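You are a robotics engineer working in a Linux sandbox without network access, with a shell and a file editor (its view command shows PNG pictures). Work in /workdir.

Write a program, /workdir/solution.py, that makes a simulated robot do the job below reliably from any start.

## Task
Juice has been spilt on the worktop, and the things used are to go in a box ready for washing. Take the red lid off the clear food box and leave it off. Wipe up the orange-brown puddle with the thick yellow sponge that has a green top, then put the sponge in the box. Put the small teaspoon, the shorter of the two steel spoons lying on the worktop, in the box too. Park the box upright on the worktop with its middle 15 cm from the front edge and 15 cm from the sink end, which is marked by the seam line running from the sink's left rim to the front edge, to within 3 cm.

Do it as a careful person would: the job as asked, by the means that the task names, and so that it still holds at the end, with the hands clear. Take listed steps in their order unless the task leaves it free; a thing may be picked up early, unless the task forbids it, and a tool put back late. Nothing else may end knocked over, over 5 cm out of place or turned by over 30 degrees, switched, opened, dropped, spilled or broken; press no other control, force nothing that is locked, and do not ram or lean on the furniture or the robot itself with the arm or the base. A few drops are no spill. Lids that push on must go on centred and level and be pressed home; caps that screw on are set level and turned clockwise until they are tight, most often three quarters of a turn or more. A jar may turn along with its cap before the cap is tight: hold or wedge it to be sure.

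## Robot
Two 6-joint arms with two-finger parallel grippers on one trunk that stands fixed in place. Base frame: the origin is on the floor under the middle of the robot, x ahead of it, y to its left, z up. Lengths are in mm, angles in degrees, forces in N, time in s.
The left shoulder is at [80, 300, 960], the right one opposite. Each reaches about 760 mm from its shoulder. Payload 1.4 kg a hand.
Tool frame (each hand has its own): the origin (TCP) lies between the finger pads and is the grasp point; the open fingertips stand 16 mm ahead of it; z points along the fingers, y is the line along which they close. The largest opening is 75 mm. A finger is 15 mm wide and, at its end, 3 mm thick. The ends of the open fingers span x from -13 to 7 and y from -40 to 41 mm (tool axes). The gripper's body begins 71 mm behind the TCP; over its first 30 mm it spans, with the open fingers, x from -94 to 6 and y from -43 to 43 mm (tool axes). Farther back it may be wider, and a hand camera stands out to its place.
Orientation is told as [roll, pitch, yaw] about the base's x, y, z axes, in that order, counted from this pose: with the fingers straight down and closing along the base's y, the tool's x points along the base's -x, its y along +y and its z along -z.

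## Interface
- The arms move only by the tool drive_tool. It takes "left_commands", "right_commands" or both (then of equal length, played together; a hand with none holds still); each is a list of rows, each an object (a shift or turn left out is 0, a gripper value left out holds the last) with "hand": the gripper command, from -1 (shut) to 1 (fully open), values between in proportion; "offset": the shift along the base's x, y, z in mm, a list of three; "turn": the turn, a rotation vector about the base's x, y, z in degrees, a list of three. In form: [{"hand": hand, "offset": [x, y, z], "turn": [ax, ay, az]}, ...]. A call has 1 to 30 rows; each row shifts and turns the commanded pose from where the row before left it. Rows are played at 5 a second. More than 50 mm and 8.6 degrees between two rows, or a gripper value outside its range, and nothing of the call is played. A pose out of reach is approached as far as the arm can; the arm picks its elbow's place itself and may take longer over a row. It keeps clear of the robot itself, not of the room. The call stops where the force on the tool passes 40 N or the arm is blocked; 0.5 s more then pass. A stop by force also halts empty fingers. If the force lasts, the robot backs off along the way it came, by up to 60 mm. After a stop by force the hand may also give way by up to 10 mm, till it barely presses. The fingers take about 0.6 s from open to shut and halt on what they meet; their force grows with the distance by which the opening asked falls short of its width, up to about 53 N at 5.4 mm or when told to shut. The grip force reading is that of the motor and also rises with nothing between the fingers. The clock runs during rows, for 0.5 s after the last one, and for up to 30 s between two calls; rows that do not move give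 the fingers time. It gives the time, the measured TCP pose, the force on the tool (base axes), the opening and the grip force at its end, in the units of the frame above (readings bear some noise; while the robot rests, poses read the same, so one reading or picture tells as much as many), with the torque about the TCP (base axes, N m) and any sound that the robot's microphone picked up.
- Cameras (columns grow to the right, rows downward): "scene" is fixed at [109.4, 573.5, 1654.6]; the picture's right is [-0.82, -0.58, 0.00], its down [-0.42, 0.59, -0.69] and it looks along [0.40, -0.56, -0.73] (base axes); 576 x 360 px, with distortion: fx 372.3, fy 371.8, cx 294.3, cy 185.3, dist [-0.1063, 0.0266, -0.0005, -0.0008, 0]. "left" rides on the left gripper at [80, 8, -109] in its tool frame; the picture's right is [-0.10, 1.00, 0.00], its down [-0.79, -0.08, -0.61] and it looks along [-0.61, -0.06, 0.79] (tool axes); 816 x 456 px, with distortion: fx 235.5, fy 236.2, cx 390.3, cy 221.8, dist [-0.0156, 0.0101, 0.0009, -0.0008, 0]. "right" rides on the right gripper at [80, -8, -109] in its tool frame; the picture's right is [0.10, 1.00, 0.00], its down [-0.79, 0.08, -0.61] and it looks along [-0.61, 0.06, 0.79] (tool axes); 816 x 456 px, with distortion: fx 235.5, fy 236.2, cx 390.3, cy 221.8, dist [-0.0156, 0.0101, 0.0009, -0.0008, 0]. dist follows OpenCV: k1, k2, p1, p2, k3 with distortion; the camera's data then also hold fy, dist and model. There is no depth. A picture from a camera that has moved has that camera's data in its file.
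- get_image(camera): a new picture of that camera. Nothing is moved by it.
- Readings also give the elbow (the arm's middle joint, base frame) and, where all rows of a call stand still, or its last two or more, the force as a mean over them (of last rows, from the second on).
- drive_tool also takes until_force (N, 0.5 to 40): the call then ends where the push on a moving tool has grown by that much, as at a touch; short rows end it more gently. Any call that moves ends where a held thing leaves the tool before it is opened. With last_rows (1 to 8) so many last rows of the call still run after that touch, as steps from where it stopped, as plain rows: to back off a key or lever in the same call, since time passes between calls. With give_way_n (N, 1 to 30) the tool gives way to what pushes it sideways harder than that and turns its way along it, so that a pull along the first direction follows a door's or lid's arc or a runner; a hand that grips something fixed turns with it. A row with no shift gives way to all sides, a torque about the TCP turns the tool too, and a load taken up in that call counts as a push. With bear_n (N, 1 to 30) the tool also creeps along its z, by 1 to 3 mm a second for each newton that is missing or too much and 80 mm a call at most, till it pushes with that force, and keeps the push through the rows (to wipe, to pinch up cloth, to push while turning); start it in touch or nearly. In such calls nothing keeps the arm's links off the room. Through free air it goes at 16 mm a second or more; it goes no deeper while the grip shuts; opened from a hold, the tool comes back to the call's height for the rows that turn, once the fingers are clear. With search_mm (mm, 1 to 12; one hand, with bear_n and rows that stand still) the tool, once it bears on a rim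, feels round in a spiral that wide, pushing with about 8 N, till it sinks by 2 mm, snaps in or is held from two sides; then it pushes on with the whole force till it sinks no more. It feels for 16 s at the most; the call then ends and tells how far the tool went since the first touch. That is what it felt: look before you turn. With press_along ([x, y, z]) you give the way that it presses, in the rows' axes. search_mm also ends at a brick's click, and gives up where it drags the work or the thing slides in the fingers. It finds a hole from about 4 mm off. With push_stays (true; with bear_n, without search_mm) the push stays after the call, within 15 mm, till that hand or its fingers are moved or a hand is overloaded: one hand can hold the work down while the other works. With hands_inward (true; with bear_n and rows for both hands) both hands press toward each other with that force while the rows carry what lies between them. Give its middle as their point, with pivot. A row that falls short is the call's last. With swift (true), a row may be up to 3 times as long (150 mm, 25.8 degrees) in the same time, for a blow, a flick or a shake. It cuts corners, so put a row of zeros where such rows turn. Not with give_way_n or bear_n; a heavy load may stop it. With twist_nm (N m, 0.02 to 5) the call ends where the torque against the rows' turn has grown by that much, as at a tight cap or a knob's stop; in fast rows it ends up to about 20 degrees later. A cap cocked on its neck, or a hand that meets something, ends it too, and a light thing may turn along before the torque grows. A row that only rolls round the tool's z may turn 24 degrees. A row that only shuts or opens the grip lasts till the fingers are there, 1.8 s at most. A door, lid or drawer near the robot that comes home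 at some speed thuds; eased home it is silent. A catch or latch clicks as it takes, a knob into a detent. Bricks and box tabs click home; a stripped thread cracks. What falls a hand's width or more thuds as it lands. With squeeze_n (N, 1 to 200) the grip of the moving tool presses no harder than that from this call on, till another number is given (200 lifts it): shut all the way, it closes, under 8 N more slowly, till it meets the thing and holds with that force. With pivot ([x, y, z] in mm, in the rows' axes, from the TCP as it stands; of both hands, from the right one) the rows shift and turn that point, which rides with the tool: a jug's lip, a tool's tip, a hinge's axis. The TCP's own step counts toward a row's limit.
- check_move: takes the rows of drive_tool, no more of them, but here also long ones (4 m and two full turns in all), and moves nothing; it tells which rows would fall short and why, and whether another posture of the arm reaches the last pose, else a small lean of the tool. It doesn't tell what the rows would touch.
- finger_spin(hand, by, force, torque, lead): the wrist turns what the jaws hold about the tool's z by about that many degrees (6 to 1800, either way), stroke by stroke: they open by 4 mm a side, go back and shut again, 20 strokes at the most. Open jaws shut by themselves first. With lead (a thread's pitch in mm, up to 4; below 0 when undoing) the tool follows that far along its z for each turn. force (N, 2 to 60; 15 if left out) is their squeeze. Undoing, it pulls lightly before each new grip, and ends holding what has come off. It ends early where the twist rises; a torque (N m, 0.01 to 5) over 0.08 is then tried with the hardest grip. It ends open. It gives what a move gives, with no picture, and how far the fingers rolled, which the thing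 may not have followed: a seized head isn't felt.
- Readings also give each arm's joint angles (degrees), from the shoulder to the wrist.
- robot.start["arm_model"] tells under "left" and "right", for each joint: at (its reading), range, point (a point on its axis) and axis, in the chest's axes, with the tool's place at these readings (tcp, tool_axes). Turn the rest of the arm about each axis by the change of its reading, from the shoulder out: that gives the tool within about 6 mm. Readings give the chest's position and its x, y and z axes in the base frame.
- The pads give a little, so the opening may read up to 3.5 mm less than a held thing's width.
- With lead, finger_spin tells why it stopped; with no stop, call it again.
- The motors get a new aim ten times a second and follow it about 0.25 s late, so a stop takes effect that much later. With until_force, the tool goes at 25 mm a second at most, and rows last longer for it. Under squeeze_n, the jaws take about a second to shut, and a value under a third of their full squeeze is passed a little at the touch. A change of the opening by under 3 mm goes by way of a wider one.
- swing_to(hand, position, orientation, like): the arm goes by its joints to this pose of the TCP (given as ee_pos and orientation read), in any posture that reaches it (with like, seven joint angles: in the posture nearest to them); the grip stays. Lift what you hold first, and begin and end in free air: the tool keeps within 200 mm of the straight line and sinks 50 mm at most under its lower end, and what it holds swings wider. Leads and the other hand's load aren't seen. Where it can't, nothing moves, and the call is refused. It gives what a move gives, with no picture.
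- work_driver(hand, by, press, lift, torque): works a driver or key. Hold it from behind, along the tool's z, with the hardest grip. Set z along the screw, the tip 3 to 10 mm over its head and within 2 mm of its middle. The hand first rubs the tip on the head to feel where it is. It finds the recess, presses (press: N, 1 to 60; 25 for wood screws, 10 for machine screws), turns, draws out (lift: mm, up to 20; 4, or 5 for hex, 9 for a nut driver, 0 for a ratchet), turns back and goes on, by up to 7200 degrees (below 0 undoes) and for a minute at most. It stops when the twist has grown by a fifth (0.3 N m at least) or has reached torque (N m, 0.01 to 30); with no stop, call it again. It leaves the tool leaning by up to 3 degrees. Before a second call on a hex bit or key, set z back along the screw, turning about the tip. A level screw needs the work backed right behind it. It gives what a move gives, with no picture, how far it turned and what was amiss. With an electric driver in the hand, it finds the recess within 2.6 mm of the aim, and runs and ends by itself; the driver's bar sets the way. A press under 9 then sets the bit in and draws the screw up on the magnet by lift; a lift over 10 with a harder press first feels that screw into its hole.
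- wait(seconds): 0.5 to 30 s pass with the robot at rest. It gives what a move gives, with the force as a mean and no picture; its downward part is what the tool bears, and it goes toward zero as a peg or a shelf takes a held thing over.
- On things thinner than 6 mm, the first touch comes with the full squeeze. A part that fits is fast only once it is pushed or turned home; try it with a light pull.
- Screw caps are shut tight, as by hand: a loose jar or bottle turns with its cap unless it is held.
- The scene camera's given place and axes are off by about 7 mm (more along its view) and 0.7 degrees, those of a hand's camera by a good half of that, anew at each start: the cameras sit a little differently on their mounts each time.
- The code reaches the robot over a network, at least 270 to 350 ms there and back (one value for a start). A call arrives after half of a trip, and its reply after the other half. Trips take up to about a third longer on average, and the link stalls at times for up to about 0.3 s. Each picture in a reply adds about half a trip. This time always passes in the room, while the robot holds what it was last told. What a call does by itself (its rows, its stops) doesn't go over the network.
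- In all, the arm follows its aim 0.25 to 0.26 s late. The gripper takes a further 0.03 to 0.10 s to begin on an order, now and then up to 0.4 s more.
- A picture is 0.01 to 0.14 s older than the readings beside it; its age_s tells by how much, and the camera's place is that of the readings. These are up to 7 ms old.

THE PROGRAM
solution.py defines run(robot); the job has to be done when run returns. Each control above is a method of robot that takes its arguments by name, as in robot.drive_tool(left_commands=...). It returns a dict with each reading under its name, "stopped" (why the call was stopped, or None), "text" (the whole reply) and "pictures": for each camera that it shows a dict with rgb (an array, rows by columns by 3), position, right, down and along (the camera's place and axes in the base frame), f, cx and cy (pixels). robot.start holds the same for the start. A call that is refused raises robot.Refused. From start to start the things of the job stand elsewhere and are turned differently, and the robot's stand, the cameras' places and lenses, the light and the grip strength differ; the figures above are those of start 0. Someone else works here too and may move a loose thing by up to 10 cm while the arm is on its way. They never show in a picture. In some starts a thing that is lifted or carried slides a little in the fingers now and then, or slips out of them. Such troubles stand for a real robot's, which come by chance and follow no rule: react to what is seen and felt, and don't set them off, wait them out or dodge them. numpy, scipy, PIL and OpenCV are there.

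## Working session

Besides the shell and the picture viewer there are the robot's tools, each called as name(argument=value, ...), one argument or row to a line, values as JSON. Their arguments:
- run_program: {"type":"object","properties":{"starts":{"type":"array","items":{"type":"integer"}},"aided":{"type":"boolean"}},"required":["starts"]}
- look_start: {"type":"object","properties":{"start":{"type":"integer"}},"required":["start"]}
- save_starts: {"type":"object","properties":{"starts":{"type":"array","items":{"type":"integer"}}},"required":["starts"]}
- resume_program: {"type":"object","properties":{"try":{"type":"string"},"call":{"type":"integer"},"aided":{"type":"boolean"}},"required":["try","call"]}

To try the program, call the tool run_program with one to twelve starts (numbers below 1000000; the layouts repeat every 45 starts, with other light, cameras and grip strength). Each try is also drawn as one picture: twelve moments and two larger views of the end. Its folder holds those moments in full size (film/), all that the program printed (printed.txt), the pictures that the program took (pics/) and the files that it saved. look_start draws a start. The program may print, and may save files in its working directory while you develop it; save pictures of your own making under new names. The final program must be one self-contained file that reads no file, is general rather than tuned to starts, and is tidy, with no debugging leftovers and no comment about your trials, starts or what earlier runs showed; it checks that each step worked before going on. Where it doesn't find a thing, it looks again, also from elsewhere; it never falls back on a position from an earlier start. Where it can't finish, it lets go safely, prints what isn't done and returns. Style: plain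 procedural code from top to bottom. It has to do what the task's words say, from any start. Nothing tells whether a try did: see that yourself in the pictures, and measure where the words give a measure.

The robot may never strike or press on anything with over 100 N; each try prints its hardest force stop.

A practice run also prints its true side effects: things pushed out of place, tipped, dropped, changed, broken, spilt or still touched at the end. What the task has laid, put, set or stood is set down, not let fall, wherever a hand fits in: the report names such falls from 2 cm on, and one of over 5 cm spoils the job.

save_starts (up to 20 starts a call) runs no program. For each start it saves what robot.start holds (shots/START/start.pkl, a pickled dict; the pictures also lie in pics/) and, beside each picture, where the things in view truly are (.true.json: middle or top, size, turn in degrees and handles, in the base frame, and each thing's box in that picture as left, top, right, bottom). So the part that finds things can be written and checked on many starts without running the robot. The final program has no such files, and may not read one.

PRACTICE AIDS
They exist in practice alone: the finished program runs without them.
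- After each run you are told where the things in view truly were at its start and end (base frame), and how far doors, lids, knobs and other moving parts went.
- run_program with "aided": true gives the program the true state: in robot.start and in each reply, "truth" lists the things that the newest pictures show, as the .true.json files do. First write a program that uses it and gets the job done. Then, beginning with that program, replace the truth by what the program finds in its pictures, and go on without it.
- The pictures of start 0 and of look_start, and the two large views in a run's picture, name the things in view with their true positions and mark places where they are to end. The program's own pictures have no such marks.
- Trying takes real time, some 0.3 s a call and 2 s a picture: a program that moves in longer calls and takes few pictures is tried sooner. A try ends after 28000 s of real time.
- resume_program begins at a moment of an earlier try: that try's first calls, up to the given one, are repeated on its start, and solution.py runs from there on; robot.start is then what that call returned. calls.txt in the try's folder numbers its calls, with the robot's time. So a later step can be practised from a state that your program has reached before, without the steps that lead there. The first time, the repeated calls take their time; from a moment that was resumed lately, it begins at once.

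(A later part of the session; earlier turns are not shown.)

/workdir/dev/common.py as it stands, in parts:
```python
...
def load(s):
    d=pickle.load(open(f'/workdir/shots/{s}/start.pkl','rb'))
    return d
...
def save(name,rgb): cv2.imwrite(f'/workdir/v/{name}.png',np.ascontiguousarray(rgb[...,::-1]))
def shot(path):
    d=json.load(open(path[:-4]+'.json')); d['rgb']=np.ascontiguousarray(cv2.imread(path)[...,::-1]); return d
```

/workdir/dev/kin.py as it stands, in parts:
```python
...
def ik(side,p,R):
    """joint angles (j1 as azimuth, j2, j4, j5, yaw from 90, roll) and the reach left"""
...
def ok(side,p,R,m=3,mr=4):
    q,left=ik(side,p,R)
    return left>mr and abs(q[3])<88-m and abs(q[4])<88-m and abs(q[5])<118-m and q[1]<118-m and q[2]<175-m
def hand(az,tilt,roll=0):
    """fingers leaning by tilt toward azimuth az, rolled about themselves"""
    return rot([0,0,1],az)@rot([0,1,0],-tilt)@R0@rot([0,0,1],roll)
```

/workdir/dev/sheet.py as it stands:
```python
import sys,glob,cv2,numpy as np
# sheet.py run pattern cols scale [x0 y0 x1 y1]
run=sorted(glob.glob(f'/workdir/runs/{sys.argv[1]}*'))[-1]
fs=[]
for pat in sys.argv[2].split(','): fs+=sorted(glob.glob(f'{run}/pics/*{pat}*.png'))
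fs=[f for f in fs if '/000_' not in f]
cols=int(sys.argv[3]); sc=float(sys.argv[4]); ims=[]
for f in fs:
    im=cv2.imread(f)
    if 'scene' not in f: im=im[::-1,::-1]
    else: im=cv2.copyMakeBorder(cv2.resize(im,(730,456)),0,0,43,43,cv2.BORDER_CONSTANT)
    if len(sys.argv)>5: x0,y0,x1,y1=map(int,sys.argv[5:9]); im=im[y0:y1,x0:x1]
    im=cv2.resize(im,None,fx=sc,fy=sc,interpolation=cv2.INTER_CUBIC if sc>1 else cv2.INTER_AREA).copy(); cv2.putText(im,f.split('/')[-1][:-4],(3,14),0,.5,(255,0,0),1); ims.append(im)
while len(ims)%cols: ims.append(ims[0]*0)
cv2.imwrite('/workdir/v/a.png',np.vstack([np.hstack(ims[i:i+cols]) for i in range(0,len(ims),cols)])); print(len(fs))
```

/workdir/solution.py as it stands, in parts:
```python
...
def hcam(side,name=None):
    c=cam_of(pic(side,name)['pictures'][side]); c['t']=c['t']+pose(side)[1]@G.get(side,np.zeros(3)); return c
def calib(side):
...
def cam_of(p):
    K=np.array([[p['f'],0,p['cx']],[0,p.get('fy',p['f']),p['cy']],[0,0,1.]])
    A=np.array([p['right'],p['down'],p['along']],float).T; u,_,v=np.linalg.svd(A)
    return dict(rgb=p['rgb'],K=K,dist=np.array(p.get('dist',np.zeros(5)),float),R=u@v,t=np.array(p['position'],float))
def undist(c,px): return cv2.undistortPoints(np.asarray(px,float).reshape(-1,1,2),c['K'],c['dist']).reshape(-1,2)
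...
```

```bash
cd /workdir/dev; cat > t7.py <<'E'
exec(open('kin.py').read())
np.set_printoptions(precision=1,suppress=True)
for bx in (520,620):
  for by in (0,100):
    print('box',bx,by)
    for az,tilt in ((-70,70),(-70,85),(-90,80),(-60,85)):
        for dx in (0,-80):
            p=np.array([bx-45+dx,by+55,960.]); q,l=ik('left',p,hand(az,tilt,-90)); print('  A',az,tilt,dx,q,round(l),ok('left',p,hand(az,tilt,-90)))
    p=np.array([bx-80-80,by,915.]); 
    for az in (0,20):
        q,l=ik('right',p,hand(az,70,0)); print('  B',az,q,round(l),ok('right',p,hand(az,70,0)))
E
python3 t7.py
```

```text
box 520 0
  A -70 70 0 [-11.6  26.7 109.9 -11.9 -53.1 -61. ] 171 True
  A -70 70 -80 [-14.4  12.4 131.  -20.6 -50.8 -63.5] 247 True
  A -70 85 0 [-10.5  34.3 118.7 -53.2 -59.1 -81.6] 202 True
  A -70 85 -80 [-13.1  23.4 139.3 -63.6 -56.6 -82.4] 280 True
  A -90 80 0 [-10.   40.6  91.3   3.5 -75.9 -45.5] 114 True
  A -90 80 -80 [-12.1  26.1 117.1 -13.1 -74.4 -50.9] 196 True
  A -60 85 0 [-12.1  30.8 126.5 -59.9 -47.7 -84.5] 230 True
  A -60 85 -80 [-15.3  20.3 146.2 -69.5 -44.5 -85.1] 307 True
  B 0 [ 62.1  14.  128.4 -14.5 -56.2  32.9] 237 True
  B 20 [ 56.4   7.8 140.8 -34.3 -33.9  14.2] 286 True
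box 520 100
  A -70 70 0 [  2.4  26.  107.    7.3 -63.6 -42.8] 161 True
  A -70 70 -80 [  3.   11.  127.8   2.5 -64.  -41.7] 235 True
  A -70 85 0 [  3.7  32.2 119.5 -44.3 -73.  -73.4] 204 True
  A -70 85 -80 [  4.6  20.1 140.1 -52.  -73.9 -72.4] 283 True
  A -90 80 0 [  2.4  53.   64.1  76.1 -79.7  13.4] 49 True
  A -90 80 -80 [  2.9  35.9  94.8  65.2 -79.6  16.1] 124 True
  A -60 85 0 [  3.2  28.9 128.3 -56.2 -62.8 -80.2] 237 True
  A -60 85 -80 [  4.1  17.6 148.2 -64.5 -63.6 -79.8] 316 True
  B 0 [ 68.4  31.1 101.4   2.2 -60.9  40.8] 143 True
  B 20 [ 64.6  23.4 118.4 -24.8 -41.3  18.6] 201 True
box 620 0
  A -70 70 0 [ -9.4  46.4  76.1   4.1 -55.  -58.7] 74 True
  A -70 70 -80 [-11.1  30.3 104.1  -9.2 -53.6 -60.4] 152 True
  A -70 85 0 [ -8.4  50.3  87.5 -37.3 -61.2 -80.9] 103 True
  A -70 85 -80 [-10.   37.2 113.1 -50.4 -59.6 -81.4] 182 True
  A -90 80 0 [ -8.2  68.8  37.1  35.  -77.1 -39.9] 11 True
  A -90 80 -80 [ -9.6  44.7  83.7   8.2 -76.2 -44.3] 93 True
  A -60 85 0 [ -9.6  45.6  97.6 -45.4 -50.2 -84. ] 132 True
  A -60 85 -80 [-11.5  33.5 121.2 -57.2 -48.3 -84.4] 210 True
  B 0 [ 49.2  24.5 116.1 -21.4 -45.4  21.6] 192 True
  B 20 [ 43.3  19.9 125.6 -33.9 -21.8   8.4] 227 True
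box 620 100
  A -70 70 0 [  1.9  46.7  72.6  20.2 -63.3 -43.6] 67 True
  A -70 70 -80 [  2.3  29.9 101.1   9.2 -63.5 -43. ] 143 True
  A -70 85 0 [  3.   48.8  88.3 -30.4 -72.3 -74.1] 105 True
  A -70 85 -80 [  3.5  35.2 113.9 -42.  -72.8 -73.6] 184 True
  A -90 80 0 [  1.9  79.6  13.8  97.5 -79.8  11.1] -46 False
  A -90 80 -80 [  2.3  58.8  53.1  80.8 -79.7  12.8] 30 True
  A -60 85 0 [  2.5  44.2  99.4 -42.8 -62.1 -80.5] 137 True
  A -60 85 -80 [  3.   31.8 122.9 -53.8 -62.6 -80.3] 217 True
  B 0 [ 57.1  39.4  90.1  -5.7 -52.1  27.9] 110 True
  B 20 [ 52.8  32.9 104.4 -23.9 -30.6  12.4] 153 True
```

```bash
cd /workdir/dev; cat > m1.py <<'E'
import cv2
import numpy as np
from scipy.ndimage import map_coordinates
from scipy.optimize import least_squares
from scipy.spatial.transform import Rotation

TOP = 900.0
UP = np.array([0.0, 0.0, 1.0])
DOWN_POSE = np.diag([-1.0, 1.0, -1.0])
BASE = {"left": np.array([60.0, 300.0, 960.0]), "right": np.array([60.0, -300.0, 960.0])}
WRIST = np.array([-44.0, 0.0, -166.5])
SHOULDER, UPPER_ARM, FOREARM, WRIST_LINK, ELBOW_BEND = 20.0, 264.0, 252.2, 74.0, 13.8
STICTION = np.array([0.18, 0.62, 0.5, 0.3, 0.37, 0.32])
STATE = {"aim": {}, "mount": {}, "twist": {}}


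def turn(axis, degrees):
    return Rotation.from_rotvec(np.asarray(axis, float) * degrees, degrees=True).as_matrix()


def heading(degrees):
    return np.array([np.cos(np.radians(degrees)), np.sin(np.radians(degrees)), 0.0])


def hand_axes(azimuth, tilt, roll=0.0):
    return turn(UP, azimuth) @ turn([0, 1, 0], -tilt) @ DOWN_POSE @ turn(UP, roll)


def inverse(side, p, axes):
    wrist = np.asarray(p) + axes @ WRIST - BASE[side]
    azimuth = np.degrees(np.arctan2(wrist[1], wrist[0]))
    out, along = heading(azimuth), axes[:, 2]
    yaw = np.degrees(np.arcsin(np.clip(along @ np.cross(UP, out), -1, 1)))
    pitch = np.arctan2(along @ out, along[2]) % (2 * np.pi)
    r = wrist @ out - SHOULDER - WRIST_LINK * np.sin(pitch)
    h = wrist[2] - WRIST_LINK * np.cos(pitch)
    span = np.hypot(r, h)
    bend = np.arccos(np.clip((span ** 2 - UPPER_ARM ** 2 - FOREARM ** 2) / (2 * UPPER_ARM * FOREARM), -1, 1))
    lift = np.degrees(np.arctan2(r, h) - np.arctan2(FOREARM * np.sin(bend), UPPER_ARM + FOREARM * np.cos(bend)))
    elbow = np.degrees(bend) + ELBOW_BEND
    x0 = out * np.cos(pitch) - UP * np.sin(pitch)
    roll = np.degrees(np.arctan2(axes[:, 0] @ np.cross(along, x0), axes[:, 0] @ x0))
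    return np.array([azimuth, lift, elbow, np.degrees(pitch) - lift - elbow, yaw, roll]), UPPER_ARM + FOREARM - span


def forward(side, q):
    out = heading(q[0])
    lift, fore, pitch, yaw, roll = np.radians([q[1], q[1] + q[2] - ELBOW_BEND, q[1] + q[2] + q[3], q[4], q[5]])
    links = np.array([UPPER_ARM, FOREARM, WRIST_LINK])
    wrist = BASE[side] + out * (SHOULDER + links @ np.sin([lift, fore, pitch])) + UP * (links @ np.cos([lift, fore, pitch]))
    along = np.cos(yaw) * (out * np.sin(pitch) + UP * np.cos(pitch)) + np.cross(UP, out) * np.sin(yaw)
    x0 = out * np.cos(pitch) - UP * np.sin(pitch)
    x = x0 * np.cos(roll) + np.cross(along, x0) * np.sin(roll)
    axes = np.column_stack([x, np.cross(along, x), along])
    return wrist - axes @ WRIST, axes


def reachable(side, p, axes, spare=8.0):
    q, left = inverse(side, p, axes)
    return left > spare and abs(q[3]) < 84 and abs(q[4]) < 80 and abs(q[5]) < 113 and q[1] < 113 and q[2] < 168


def read_pose(side):
    reply = STATE["reply"]
    axes = Rotation.from_euler("xyz", reply[side + "_orientation"], degrees=True).as_matrix() @ DOWN_POSE
    return np.array(reply[side + "_ee_pos"], float), axes


def pose(side):
    p, axes = read_pose(side)
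    return p, STATE["twist"][side] @ axes


def joints(side):
    return inverse(side, *read_pose(side))[0]


def opening(side):
    return STATE["reply"][side + "_opening"]


def rows_through(poses):
    return [{"offset": (p1 - p0).tolist(), "turn": Rotation.from_matrix(r1 @ r0.T).as_rotvec(degrees=True).tolist()}
            for (p0, r0), (p1, r1) in zip(poses, poses[1:])]


def play(side, rows, **options):
    for first in range(0, len(rows), 30):
        STATE["reply"] = STATE["robot"].drive_tool(**{side + "_commands": rows[first:first + 30]}, **options)
        if STATE["reply"]["stopped"]:
            STATE["aim"][side] = joints(side)
            return False
    return True


def move(side, p, axes=None, step=35.0, width=None, tries=1, **options):
    axes = read_pose(side)[1] if axes is None else STATE["twist"][side].T @ axes
    goal = inverse(side, p, axes)[0]
    for attempt in range(tries):
        now, aim = joints(side), STATE["aim"][side]
        if attempt and np.linalg.norm(read_pose(side)[0] - p) < 1.5:
            break
        way = goal - now
        target = np.where(np.abs(way) > 0.08, goal + np.sign(way) * STICTION, aim)
        fine = [forward(side, q) for q in np.linspace(aim, target, 13)]
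        pace = max(max(np.linalg.norm(r["offset"]) / step, np.linalg.norm(r["turn"]) / 7.5) for r in rows_through(fine))
        rows = rows_through([forward(side, q) for q in np.linspace(aim, target, int(12 * pace) + 2)])
        if width is not None:
            rows[0]["hand"] = width / 37.5 - 1
        if not play(side, rows, **options):
            return False
        STATE["aim"][side] = joints(side) + np.clip(target - joints(side), -1.3 * STICTION, 1.3 * STICTION)
    return True


def shift(side, offset, step=10.0, spin=(0, 0, 0), **options):
    p, axes = forward(side, STATE["aim"][side])
    count = int(max(np.linalg.norm(offset) / step, np.linalg.norm(spin) / 5)) + 1
    path = [(p + np.asarray(offset) * s, turn(spin, s) @ axes) for s in np.linspace(0, 1, count + 1)]
    STATE["aim"][side] = inverse(side, *path[-1])[0]
    return play(side, rows_through(path), **options)


def grip(side, width, squeeze=200):
    play(side, [{"hand": width / 37.5 - 1}, {}], squeeze_n=squeeze)
    return opening(side)
E
cat > v1.py <<'E'


FINGERTIPS = np.array([[7, -39.2, 15], [7, 39.2, 15.0]])


def camera(picture):
    matrix = np.array([[picture["f"], 0, picture["cx"]], [0, picture.get("fy", picture["f"]), picture["cy"]], [0, 0, 1.0]])
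    u, _, v = np.linalg.svd(np.array([picture["right"], picture["down"], picture["along"]], float).T)
    return {"rgb": np.ascontiguousarray(picture["rgb"]), "K": matrix, "dist": np.array(picture.get("dist", np.zeros(5)), float),
            "R": u @ v, "t": np.array(picture["position"], float)}


def undistort(cam, pixels):
    return cv2.undistortPoints(np.asarray(pixels, float).reshape(-1, 1, 2), cam["K"], cam["dist"]).reshape(-1, 2)


def rays(cam, pixels):
    flat = undistort(cam, pixels)
    d = np.c_[flat, np.ones(len(flat))] @ cam["R"].T
    return d / np.linalg.norm(d, axis=1)[:, None]


def on_plane(cam, pixels, z):
    d = rays(cam, pixels)
    return cam["t"] + d * ((z - cam["t"][2]) / np.minimum(d[:, 2:], -1e-3))


def project(cam, points):
    q = (np.asarray(points, float).reshape(-1, 3) - cam["t"]) @ cam["R"]
    x, y = np.clip(q[:, :2] / np.maximum(q[:, 2:], 1e-3), -2.5, 2.5).T
    r = x * x + y * y
    k1, k2, p1, p2, k3 = cam["dist"]
    g = 1 + r * (k1 + r * (k2 + r * k3))
    flat = np.c_[x * g + 2 * p1 * x * y + p2 * (r + 2 * x * x), y * g + p1 * (r + 2 * y * y) + 2 * p2 * x * y]
    return flat * np.diag(cam["K"])[:2] + cam["K"][:2, 2]


def find_fingertips(cam, p, axes):
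    grey = np.log(cv2.GaussianBlur(cam["rgb"].max(2).astype(np.float32), (0, 0), 0.7) + 15)
    shape = np.array([(-31, 35), (-21, 25), (-13, 15), (-8.7, 10), (-3.6, 3), (-2, 0.6), (0, 0), (2, 0.6), (3.3, 3),
                      (4.2, 6), (4.7, 10), (5, 15), (4.8, 25), (4.7, 35)])
    edge = np.vstack([np.linspace(a, b, 3, endpoint=False) for a, b in zip(shape, shape[1:])])
    tips = project(cam, p + FINGERTIPS @ axes.T)
    lean = 0.45 * np.arcsin((tips[1, 1] - tips[0, 1]) / np.linalg.norm(tips[1] - tips[0]))
    for k, sign in enumerate((1, -1)):
        outline = (edge * [sign, 1]) @ np.array([[np.cos(lean), np.sin(lean)], [-np.sin(lean), np.cos(lean)]])
        tangent = np.gradient(outline, axis=0)
        normal = 1.3 * sign * np.c_[tangent[:, 1], -tangent[:, 0]] / np.linalg.norm(tangent, axis=1)[:, None]
        for span, step in ((16, 1), (1, 0.2)):
            d = np.arange(-span, span + 0.01, step)
            places = np.stack(np.meshgrid(d, d), -1).reshape(-1, 1, 2) + tips[k]
            outside, inside = (map_coordinates(grey, (places + outline + n).T[::-1], order=1) for n in (normal, -normal))
            tips[k] = places[np.minimum(outside - inside, 1.0).mean(0).argmax(), 0]
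    return tips


def mount_error(cam, p, axes):
    across = [np.eye(3) - np.outer(d, d) for d in rays(cam, find_fingertips(cam, p, axes))]
    known = np.concatenate([a @ tip for a, tip in zip(across, p + FINGERTIPS @ axes.T - cam["t"])] + [np.zeros(3)])
    return axes.T @ np.linalg.lstsq(np.vstack(across + [0.05 * np.eye(3)]), known, rcond=None)[0]


def level(cam):
    grey = cv2.createCLAHE(2.5, (8, 5)).apply(cv2.GaussianBlur(cv2.cvtColor(cam["rgb"], cv2.COLOR_RGB2GRAY), (0, 0), 0.8))
    lines = cv2.createLineSegmentDetector().detect(grey)[0].reshape(-1, 4)
    length = np.linalg.norm(lines[:, :2] - lines[:, 2:], axis=1)
    dark = cv2.dilate((cv2.blur(cam["rgb"].max(2), (5, 5)) < 90).astype(np.uint8), np.ones((7, 7), np.uint8)) > 0
    middle = np.clip(((lines[:, :2] + lines[:, 2:]) / 2).astype(int), 0, np.array(grey.shape[::-1]) - 1)
    keep = (length > 16) & ~dark[middle[:, 1], middle[:, 0]]
    a, b, length = rays(cam, lines[keep, :2]), rays(cam, lines[keep, 2:]), length[keep]
    normals, middles = (v / np.linalg.norm(v, axis=1)[:, None] for v in (np.cross(a, b), a + b))
    twist, noise, index = np.eye(3), np.hypot(0.004, 0.35 / length), np.arange(len(length))
    for wide in (0.09, 0.07, 0.05, 0.035, 0.025, 0.015, 0.01, 0.005, 0.003, 0, 0):
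        n = normals @ twist.T
        lever = np.sqrt(1.02 - (middles @ twist.T) ** 2)
        axis = np.abs(n / lever).argmin(1)
        error = (n / lever)[index, axis]
        slope = np.cross(n, np.eye(3)[axis]) / lever[index, axis][:, None]
        weight = (length / 30 if wide > 0.02 else 1) / (1 + (error / np.hypot(wide, 2 * noise)) ** 2) ** 2 / np.hypot(noise, wide / 3) ** 2
        stiffness = slope.T @ (weight[:, None] * slope) + np.eye(3) / 0.05 ** 2
        pull = slope.T @ (weight * error) + Rotation.from_matrix(twist).as_rotvec() / 0.05 ** 2
        twist = Rotation.from_rotvec(-np.linalg.solve(stiffness, pull)).as_matrix() @ twist
    return twist, np.degrees(np.linalg.eigvalsh(stiffness).min() ** -0.5)


def look(name):
    cam = camera(STATE["robot"].get_image(camera=name)["pictures"][name])
    twist, doubt = level(cam)
    if doubt < 0.3:
        STATE["twist"][name] = twist
    cam["doubt"] = doubt
    if name != "scene":
        p, axes = read_pose(name)
        cam["t"] = p + STATE["twist"][name] @ (cam["t"] + axes @ STATE["mount"][name] - p)
    cam["R"] = STATE["twist"][name] @ cam["R"]
    return cam


def ring(length, width, radius, z):
    angle = np.radians(np.linspace(0, 90, 6) + 90 * np.arange(4)[:, None]).ravel()
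    corners = np.repeat([(1, 1), (-1, 1), (-1, -1), (1, -1)], 6, axis=0) * [length / 2 - radius, width / 2 - radius]
    return np.c_[corners + radius * np.c_[np.cos(angle), np.sin(angle)], np.full(24, z)]


def cuboid(xs, ys, zs):
    return np.array([[x, y, z] for x in xs for y in ys for z in zs], float)


LID_SHAPE = [np.vstack([ring(170, 98, 26, -8.5), ring(170, 98, 26, 3), ring(168, 96, 25, 6.5), ring(162, 90, 22, 8.5)]),
             cuboid((-88, -85), (-23.5, 23.5), (-15, 4)), cuboid((85, 88), (-23.5, 23.5), (-15, 4))]


def hull_distance(corners, points):
    hull = corners[cv2.convexHull(corners.astype(np.float32), returnPoints=False)[:, 0]]
    edge = np.roll(hull, -1, 0) - hull
    normal = np.c_[edge[:, 1], -edge[:, 0]] / np.maximum(np.linalg.norm(edge, axis=1), 1e-9)[:, None]
    return (points @ normal.T - (hull * normal).sum(1)).max(1)


def fit_outline(cam, pixels, shape, centre, yaw, give=(60, 60, 20, 30, 0.7, 0.7)):
    seen = undistort(cam, pixels)

    def misfit(v):
        axes = turn([v[4], v[5], 0], 1) @ turn(UP, yaw + v[3])
        parts = [(part @ axes.T + centre + v[:3] - cam["t"]) @ cam["R"] for part in shape]
        gaps = np.min([hull_distance(part[:, :2] / np.maximum(part[:, 2:], 5), seen) for part in parts], 0)
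        return np.r_[gaps * cam["K"][0, 0] + 0.5, np.tile(v / give, 20)]

    v = np.zeros(6)
    for loss, scale in (("soft_l1", 3), ("cauchy", 1)):
        found = least_squares(misfit, v, loss=loss, f_scale=scale, x_scale=[1, 1, 1, 0.5, 0.5, 0.5], max_nfev=25)
        v = found.x
    return centre + v[:3], yaw + v[3], np.mean(np.abs(found.fun[:len(seen)]) < 1.5)


def red_mask(rgb):
    r, g, b = cv2.split(cv2.GaussianBlur(rgb.astype(np.float32), (0, 0), 0.6))
    return (r - g > 0.3 * r) & (r > 55) & (g - b < 0.35 * (r - g))


def dark_mask(rgb):
    rgb = rgb.astype(int)
    return cv2.erode(((rgb.max(2) < 95) & (rgb.max(2) - rgb.min(2) < 24)).astype(np.uint8), np.ones((3, 3), np.uint8)) > 0


def free_outline(cam, mask):
    contours = cv2.findContours(mask.astype(np.uint8), cv2.RETR_EXTERNAL, cv2.CHAIN_APPROX_NONE)[0]
    pixels = np.vstack([c[:, 0] for c in contours])
    hidden = cv2.dilate(dark_mask(cam["rgb"]).astype(np.uint8), np.ones((7, 7), np.uint8)) > 0
    hidden[:2] = hidden[-2:] = hidden[:, :2] = hidden[:, -2:] = True
    return pixels[~hidden[pixels[:, 1], pixels[:, 0]]]


def see_lid(cam, centre, yaw):
    count, labels, stats, _ = cv2.connectedComponentsWithStats(red_mask(cam["rgb"]).astype(np.uint8))
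    near = np.zeros(labels.shape, np.uint8)
    cv2.fillConvexPoly(near, cv2.convexHull(project(cam, (LID_SHAPE[0] * [1.3, 1.5, 2]) @ turn(UP, yaw).T + centre).astype(np.int32)), 1)
    keep = [i for i in range(1, count) if stats[i, 4] > 60 and near[labels == i].mean() > 0.4]
    return fit_outline(cam, free_outline(cam, np.isin(labels, keep))[::2], LID_SHAPE, centre, yaw)
E
cat > dbg.py <<'E'


import pickle
np.set_printoptions(precision=1, suppress=True, linewidth=200)
def show(tag, side):
    r = STATE['reply']; p, a = pose(side)
    print('%-8s t=%.1f' % (tag, r['time']), side[0], p, 'z', np.round(a[:, 2], 2).tolist(), 'F', r[side + '_force'], 'T', r[side + '_torque'], 'op', r[side + '_opening'], r[side + '_gripper_force'], (r['stopped'] or '')[:70], [l[:100] for l in r['text'].split('\n') if 'sound' in l or 'hear' in l])
def truth(cam='scene'):
    return {t['name']: t for t in STATE['robot'].get_image(camera=cam).get('truth', [])}
def state(cam='scene', names=('lid', 'food box')):
    T = truth(cam); print('   TRUE', [(n, T[n]['centre'], T[n].get('yaw'), T[n].get('tilt')) for n in names if n in T]); return T
def begin(robot):
    STATE.update(robot=robot, reply=robot.start)
    STATE['twist']['scene'] = np.eye(3)
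    for side in BASE:
        STATE['twist'][side] = np.eye(3); STATE['aim'][side] = joints(side)
        STATE['mount'][side] = mount_error(camera(robot.start['pictures'][side]), *read_pose(side))
def keep(name, **extra):
    pickle.dump(dict({k: v for k, v in STATE.items() if k not in ('robot', 'reply')}, **extra), open(name + '.pkl', 'wb'))
def restore(robot, path):
    STATE.update(pickle.load(open(path, 'rb'))); STATE.update(robot=robot, reply=robot.start)
E
cat > e.py <<'E'


def run(robot):
    begin(robot)
    T={t['name']:t for t in robot.start['truth']}
    lid=np.array(T['lid']['centre'],float); yaw=0.
    for side,sg in (('left',1),('right',-1)):
        p=pose(side)[0]; move(side,[p[0],p[1],1010],hand_axes(0,15))
    A=hand_axes(-70,80,-90)
    at=lambda c,y:c+turn(UP,y)@[-42,49,0]
    move('left',at(lid,yaw)-A[:,2]*80+UP*70,hand_axes(-70,65,-90),width=50); show('pre','left')
    c=look('left'); lid,yaw,s=see_lid(c,lid,yaw); print(lid,yaw,s,c['doubt'])
    move('left',at(lid,yaw)-A[:,2]*45+UP*8,A,tries=2); show('pre2','left')
    c=look('left'); lid,yaw,s=see_lid(c,lid,yaw); print(lid,yaw,s,c['doubt'])
    move('left',at(lid,yaw)-A[:,2]*25,A,tries=2); show('pre3','left')
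    c=look('left'); lid,yaw,s=see_lid(c,lid,yaw); print(lid,yaw,s,c['doubt'])
    move('left',at(lid,yaw)-A[:,2]*4,A,step=8,tries=2); show('at','left'); state()
    grip('left',0); show('grip','left'); state(); look('left')
    shift('left',[-80,0,0],step=12); show('slid','left'); T=state()
    lid=np.array(T['lid']['centre'],float); yaw=T['lid']['yaw']
    move('right',lid+[-150,-20,50],hand_axes(0,55)); show('preB','right')
    c=look('right'); lid,yaw,s=see_lid(c,lid,yaw); print(lid,yaw,s,c['doubt'])
    move('right',lid+turn(UP,yaw)@[-130,0,-25],hand_axes(yaw,68),tries=2); show('preB2','right')
    c=look('right'); l2,y2,s=see_lid(c,lid,yaw); print(l2,y2,s,c['doubt']); state()
    keep('s',lid=lid,yaw=yaw)
E
cat > mk.sh <<'E'
cd /workdir/dev; cat "$@" > ../solution.py; python3 -m py_compile ../solution.py && echo built
E
sh mk.sh m1.py v1.py dbg.py e.py
python3 - <<'E'
exec(open('/workdir/dev/m1.py').read())
p=np.array([500,100,950.]);R=hand_axes(-50,60,-70);q=inverse('left',p,R)[0];print(forward('left',q)[0],np.abs(forward('left',q)[1]-R).max())
E
```

```text
built
[500. 100. 950.] 1.3183898417423734e-16
```

run_program(
  starts=[0],
  aided=true,
)

```text
start 0: the program ran to its end; ended at 30 s after 24 calls; force stops 0; side effects: food box is still touched; food box/cap is still touched; sponge was laid on the spill, not wiped over it; picture: runs/014_start0/film.png
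truly, at the start (base frame, mm): food box middle [620.0, 50.0, 930.0], turned 0.0 degrees; sponge middle [670.0, -160.0, 916.0]; teaspoon middle [616.0, 291.0, 907.0], turned 78.0 degrees; worktop top [760.0, 520.0, 900.0], turned -90.0 degrees; scouring pad middle [530.0, 400.0, 905.0]; top kitchen drawer middle [622.0, 85.0, 777.0], slid to 0.0 (shut 0.0, open 475.0); lid middle [620.0, 50.0, 959.0], turned 0.0 degrees; mug middle [510.0, 684.0, 954.0], turned -90.0 degrees
truly, at the end (base frame, mm): food box middle [549.0, 44.0, 931.0], turned 3.0 degrees; sponge middle [670.0, -160.0, 916.0]; teaspoon middle [616.0, 291.0, 907.0], turned 78.0 degrees; worktop top [760.0, 520.0, 900.0], turned -90.0 degrees; lid middle [549.0, 43.0, 960.0], turned 3.0 degrees; top kitchen drawer middle [622.0, 85.0, 777.0], slid to 0.0 (shut 0.0, open 475.0); scouring pad middle [530.0, 400.0, 905.0]; second kitchen drawer middle [622.0, 85.0, 634.0], slid to 0.0 (shut 0.0, open 475.0); dish brush middle [875.0, 0.0, 920.0], turned 82.0 degrees; plain spoon middle [756.0, 442.0, 905.0], turned -2.0 degrees
truly, parts that move: top kitchen drawer slides from 0 (shut) to 475 (open) mm: 0 at the start, 0 to 0 on the way, 0 at the end; second kitchen drawer slides from 0 (shut) to 475 (open) mm: 0 at the start, 0 to 0 on the way, 0 at the end
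pre      t=6.3 l [ 550.1  172.2 1042.4] z [0.31, -0.85, -0.43] F [-5.3, -1.1, -0.3] T [0.17, 0.04, 0.02] op 50.1 0.0  []
[619.8  48.4 963.1] -0.39734879329790324 0.888268156424581 0.1243709156282092
pre2     t=9.7 l [562.5 138.6 972.7] z [0.34, -0.92, -0.18] F [9.1, 0.0, -1.4] T [-0.05, 0.11, 0.06] op 50.1 0.1  []
[614.   44.9 965.5] -0.6030757218378581 0.883177570093458 0.15941160596260975
pre3     t=12.4 l [564.1 117.3 970.4] z [0.34, -0.92, -0.18] F [-3.9, 0.1, 1.3] T [-0.05, 0.01, -0.07] op 50.1 0.0  []
[614.2  44.2 964.7] -1.2605218754474325 0.8571428571428571 0.1436116578114927
at       t=15.7 l [572.4  98.8 966.6] z [0.34, -0.92, -0.17] F [-5.0, 1.2, 1.2] T [-0.01, 0.02, -0.06] op 50.1 0.1  []
   TRUE [('lid', [621.0, 47.0, 959.0], 1.0, 0), ('food box', [621.0, 47.0, 930.0], 1.0, 0)]
grip     t=17.8 l [572.9  98.2 969.6] z [0.34, -0.93, -0.16] F [-3.2, 1.0, 3.0] T [-0.12, -0.01, 0.04] op 16.5 53.1  []
   TRUE [('lid', [622.0, 43.0, 960.0], 3.0, 1), ('food box', [622.0, 44.0, 931.0], 3.0, 1)]
slid     t=21.1 l [499.   97.8 969.2] z [0.35, -0.92, -0.16] F [6.0, -0.4, 0.9] T [-0.32, -0.01, 0.02] op 16.4 52.8  []
   TRUE [('lid', [549.0, 44.0, 960.0], 3.0, 1), ('food box', [549.0, 44.0, 931.0], 3.0, 1)]
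preB     t=25.1 r [ 399.3   24.6 1008.9] z [0.82, 0.0, -0.58] F [-3.9, -7.6, -3.8] T [0.03, 0.07, 0.11] op 75.0 0.0  []
[571.1  31.7 946.9] -3.1668940872691884 0.3657142857142857 0.13534567737956643
preB2    t=28.4 r [443.3  37.2 921.9] z [0.93, -0.05, -0.37] F [2.8, 5.2, -0.1] T [-0.03, 0.08, -0.01] op 75.0 0.0  []
[555.1  49.9 976.9] 14.31935765567836 0.5298013245033113 0.13185824457782175
   TRUE [('lid', [549.0, 43.0, 960.0], 3.0, 1), ('food box', [549.0, 44.0, 931.0], 3.0, 1)]
```

```bash
cd /workdir/dev; python3 sheet.py 014 left,right,scene 3 0.6; cat ../runs/014_start0/calls.txt | cut -c1-100
```

```text
10
1 1.6 s drive_tool
2 3.2 s drive_tool
3 6.3 s drive_tool
4 6.6 s get_image
5 8.6 s drive_tool
6 9.7 s drive_tool
7 10.0 s get_image
8 11.3 s drive_tool
9 12.4 s drive_tool
10 12.7 s get_image
11 14.7 s drive_tool
12 15.7 s drive_tool
13 16.1 s get_image
14 17.8 s drive_tool
15 18.1 s get_image
16 18.6 s get_image
17 21.1 s drive_tool
18 21.4 s get_image
19 25.1 s drive_tool
20 25.4 s get_image
21 27.4 s drive_tool
22 28.4 s drive_tool
23 28.8 s get_image
24 29.5 s get_image
```

View /workdir/v/a.png

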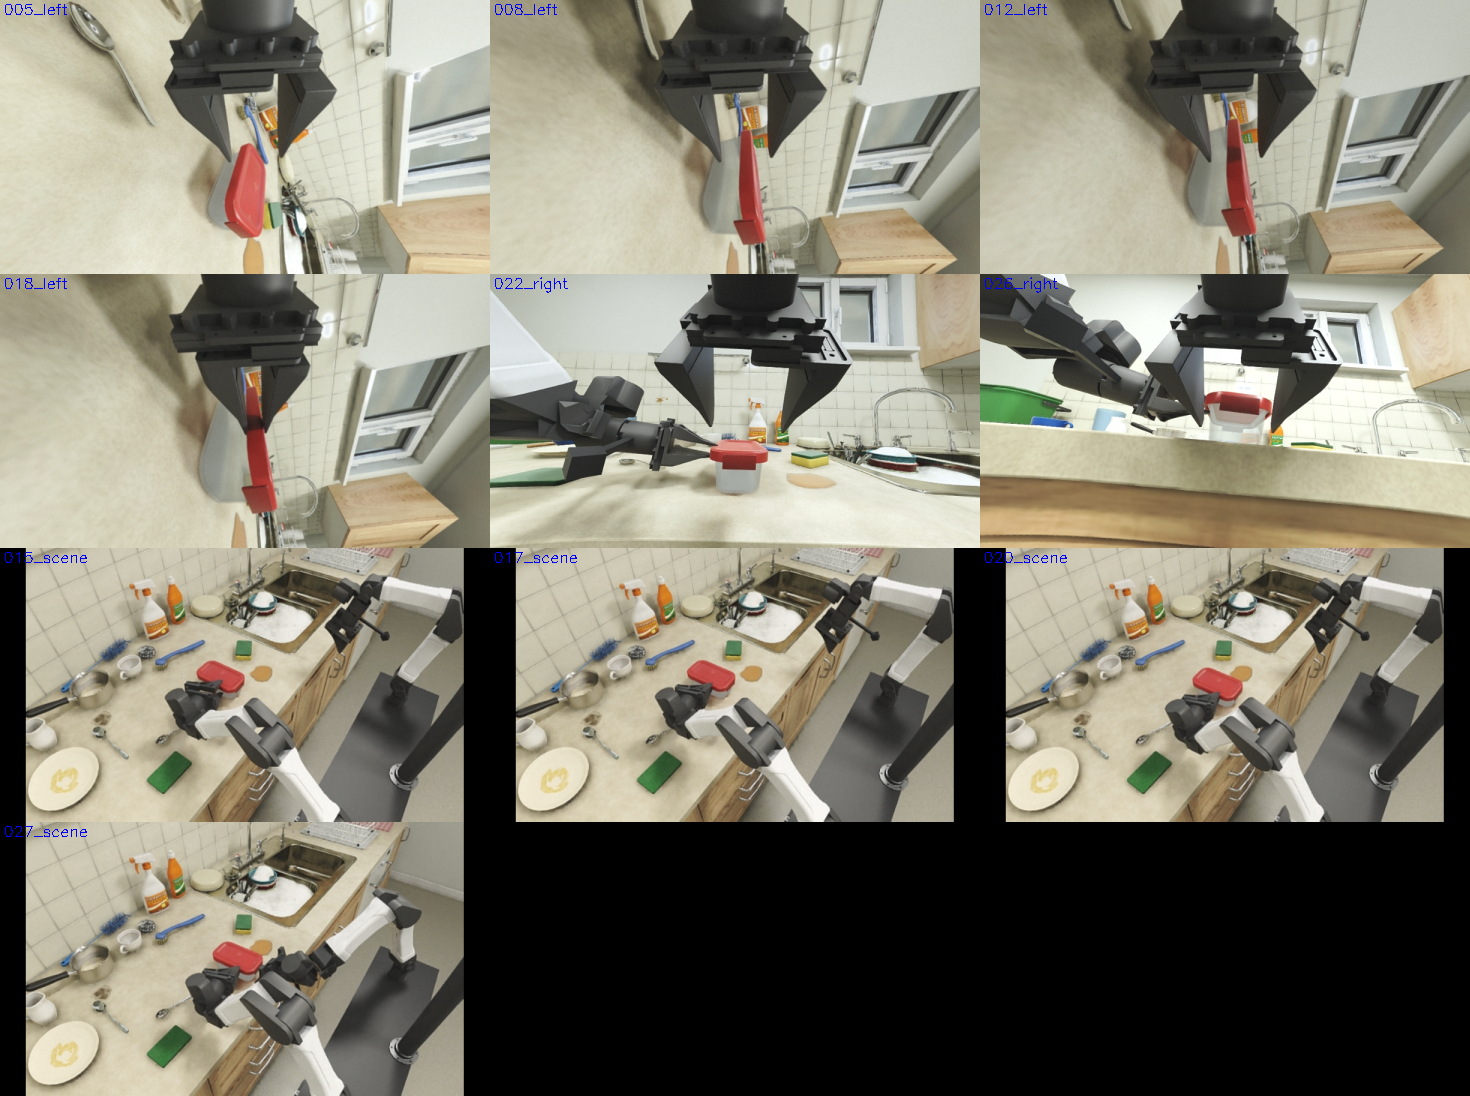

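```bash
cd /workdir/dev; cat > t8.py <<'E'
exec(open('m1.py').read()+open('v1.py').read()); from common import *
ims=[]
for f in ('022_right','026_right'):
    c=camera(shot(f'/workdir/runs/014_start0/pics/{f}.png')); m=red_mask(c['rgb'])
    im=c['rgb'].copy(); im2=im.copy(); im2[m]=(0,255,0)
    cut=lambda a: cv2.resize(a[::-1,::-1][180:390,320:540],None,fx=3.3,fy=3.3,interpolation=cv2.INTER_CUBIC)
    ims.append(np.hstack([cut(im),cut(im2)]))
save('a',np.vstack(ims))
E
python3 t8.py
```

```text
(no output)
```

View /workdir/v/a.png

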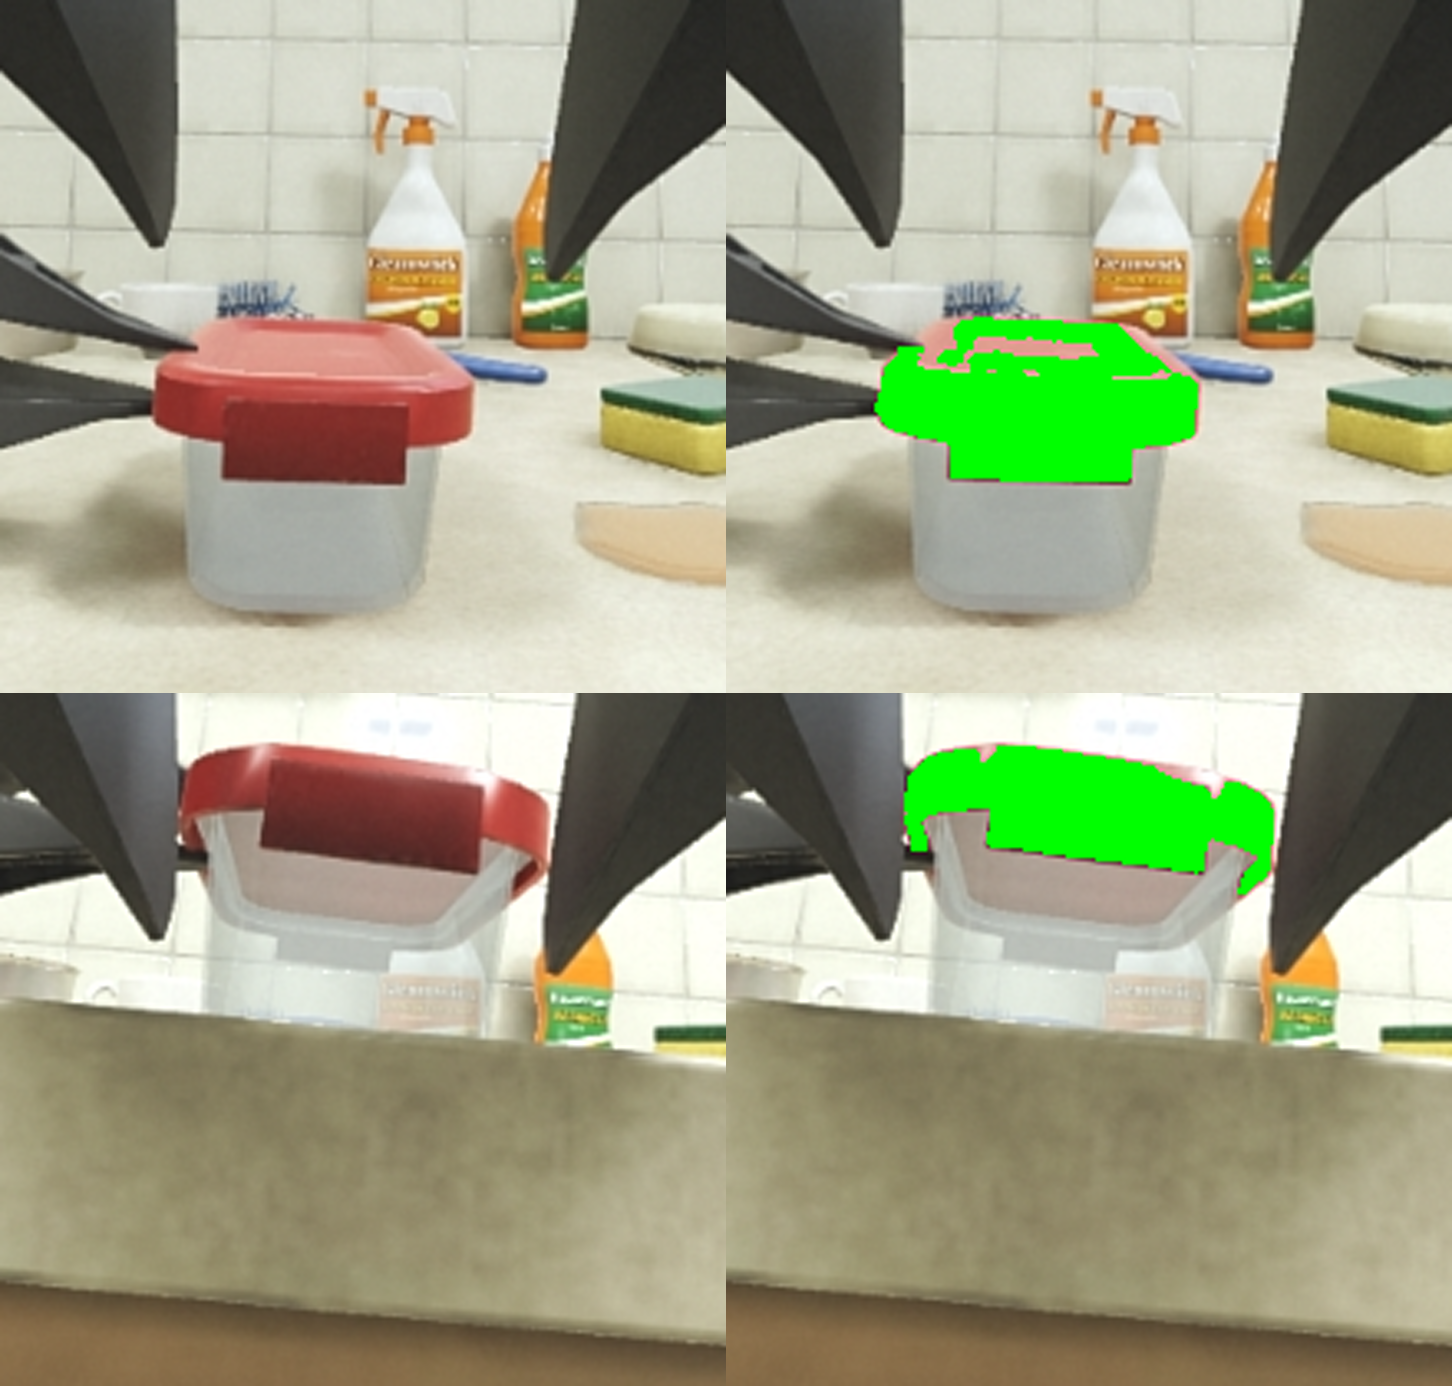

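```bash
cd /workdir/dev; cat > t8.py <<'E'
exec(open('m1.py').read()+open('v1.py').read()); from common import *
np.set_printoptions(precision=1,suppress=True)
def red_mask(rgb):
    r, g, b = cv2.split(cv2.GaussianBlur(rgb.astype(np.float32), (0, 0), 0.6))
    return (r - g > 0.14 * r+4) & (r > 55) & (g - b < 0.4 * (r - g))
ims=[]
for f,g in (('022_right',[549,43,960]),('005_left',[620,50,959]),('012_left',[620,50,959])):
    c=camera(shot(f'/workdir/runs/014_start0/pics/{f}.png')); m=red_mask(c['rgb'])
    E,d=level(c); c['R']=E@c['R']; print(Rotation.from_matrix(E).as_rotvec(degrees=True))
    l,y,s=see_lid(c,np.array(g,float),0); print(l,y,s)
    im=c['rgb'].copy(); im2=im.copy(); im2[m]=(0,255,0)
    q=project(c,np.vstack(LID_SHAPE)@turn(UP,y).T+l); cx,cy=q.mean(0).astype(int)
    for u in q.round().astype(int): im[u[1],u[0]]=(0,0,255)
    cut=lambda a: cv2.resize(cv2.getRectSubPix(a,(220,160),(float(cx),float(cy)))[::-1,::-1],None,fx=2.5,fy=2.5,interpolation=cv2.INTER_NEAREST)
    ims.append(np.hstack([cut(im),cut(im2)]))
save('a',np.vstack(ims))
E
python3 t8.py
```

```text
[ 3.4 -2.6 -3.3]
[556.   28.5 962.2] 2.9003256512593834 0.7913043478260869
[0.9 3.5 0.3]
[614.1  51.1 957.7] -1.1842190614036106 0.888268156424581
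[0.6 3.8 0.6]
[611.7  46.2 957.5] -1.758590292024897 0.8333333333333334
```

View /workdir/v/a.png

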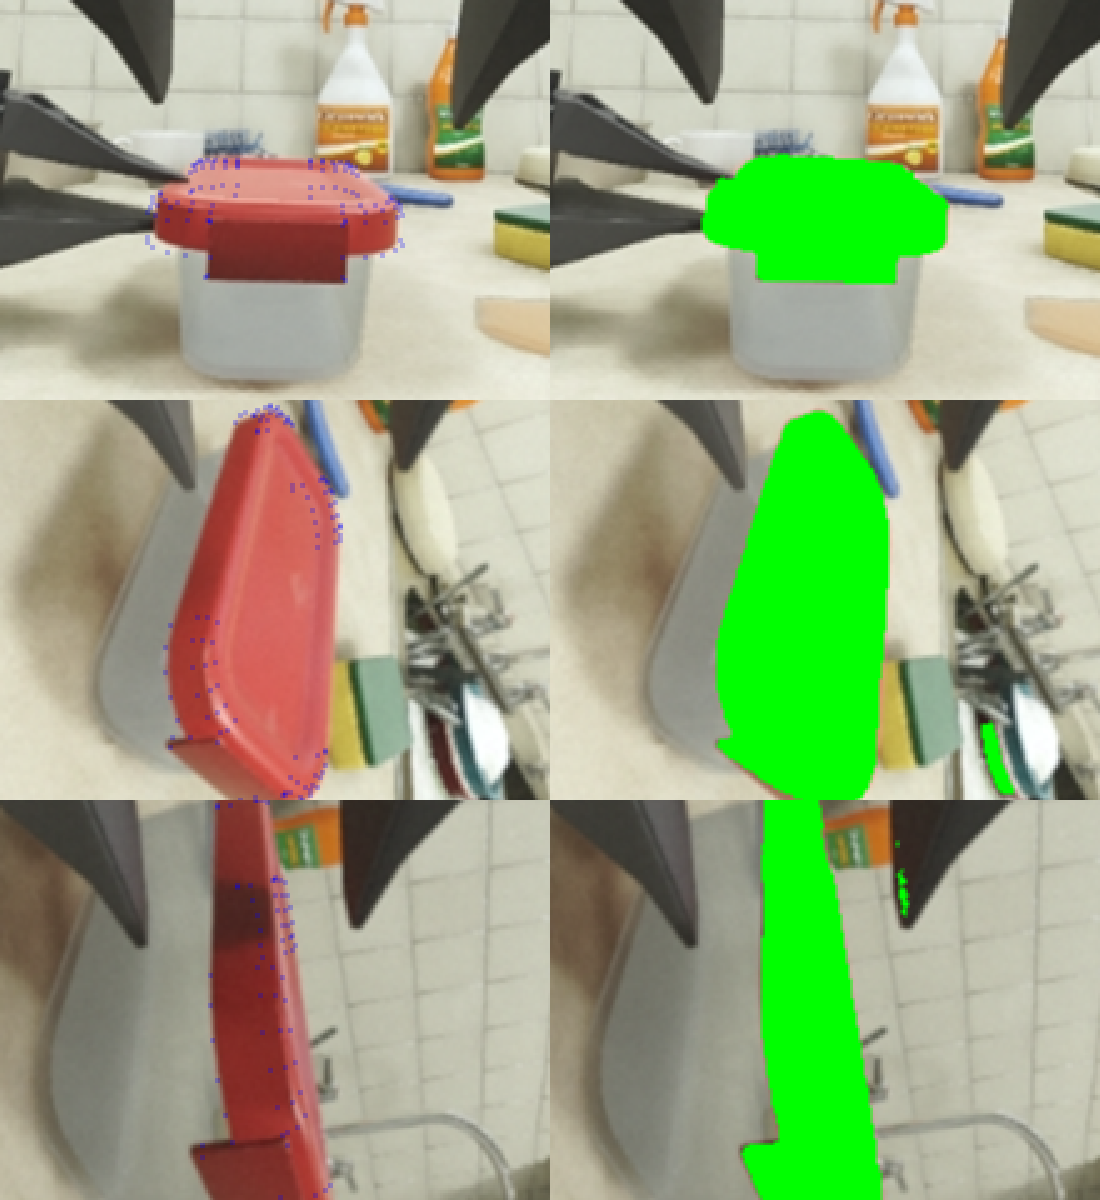

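```bash
cd /workdir/dev; python3 - <<'E'
s=open('v1.py').read()
s=s.replace("(r - g > 0.3 * r) & (r > 55) & (g - b < 0.35 * (r - g))","(r - g > 0.14 * r + 4) & (r > 55) & (g - b < 0.4 * (r - g))")
open('v1.py','w').write(s)
E
cat > e.py <<'E'


def run(robot):
    restore(robot,'/workdir/runs/014_start0/s.pkl')
    lid=np.array([548,30,960.]); yaw=3
    B=hand_axes(yaw,78); at=lambda x,z=919: lid+turn(UP,yaw)@[x,0,z-959]
    move('right',at(-105),B,tries=2); show('b0','right'); look('right'); state()
    for i in range(9):
        shift('right',heading(yaw)*4); show('in','right')
        if i%2==0: state()
    look('right')
    grip('right',0); show('grip','right'); show('grip','left'); state(); look('right')
    for i in range(10):
        shift('left',[0,0,6]); show('up','left'); show('  ','right'); state()
        if i%3==0: look('right')
E
sh mk.sh m1.py v1.py dbg.py e.py
```

```text
built
```

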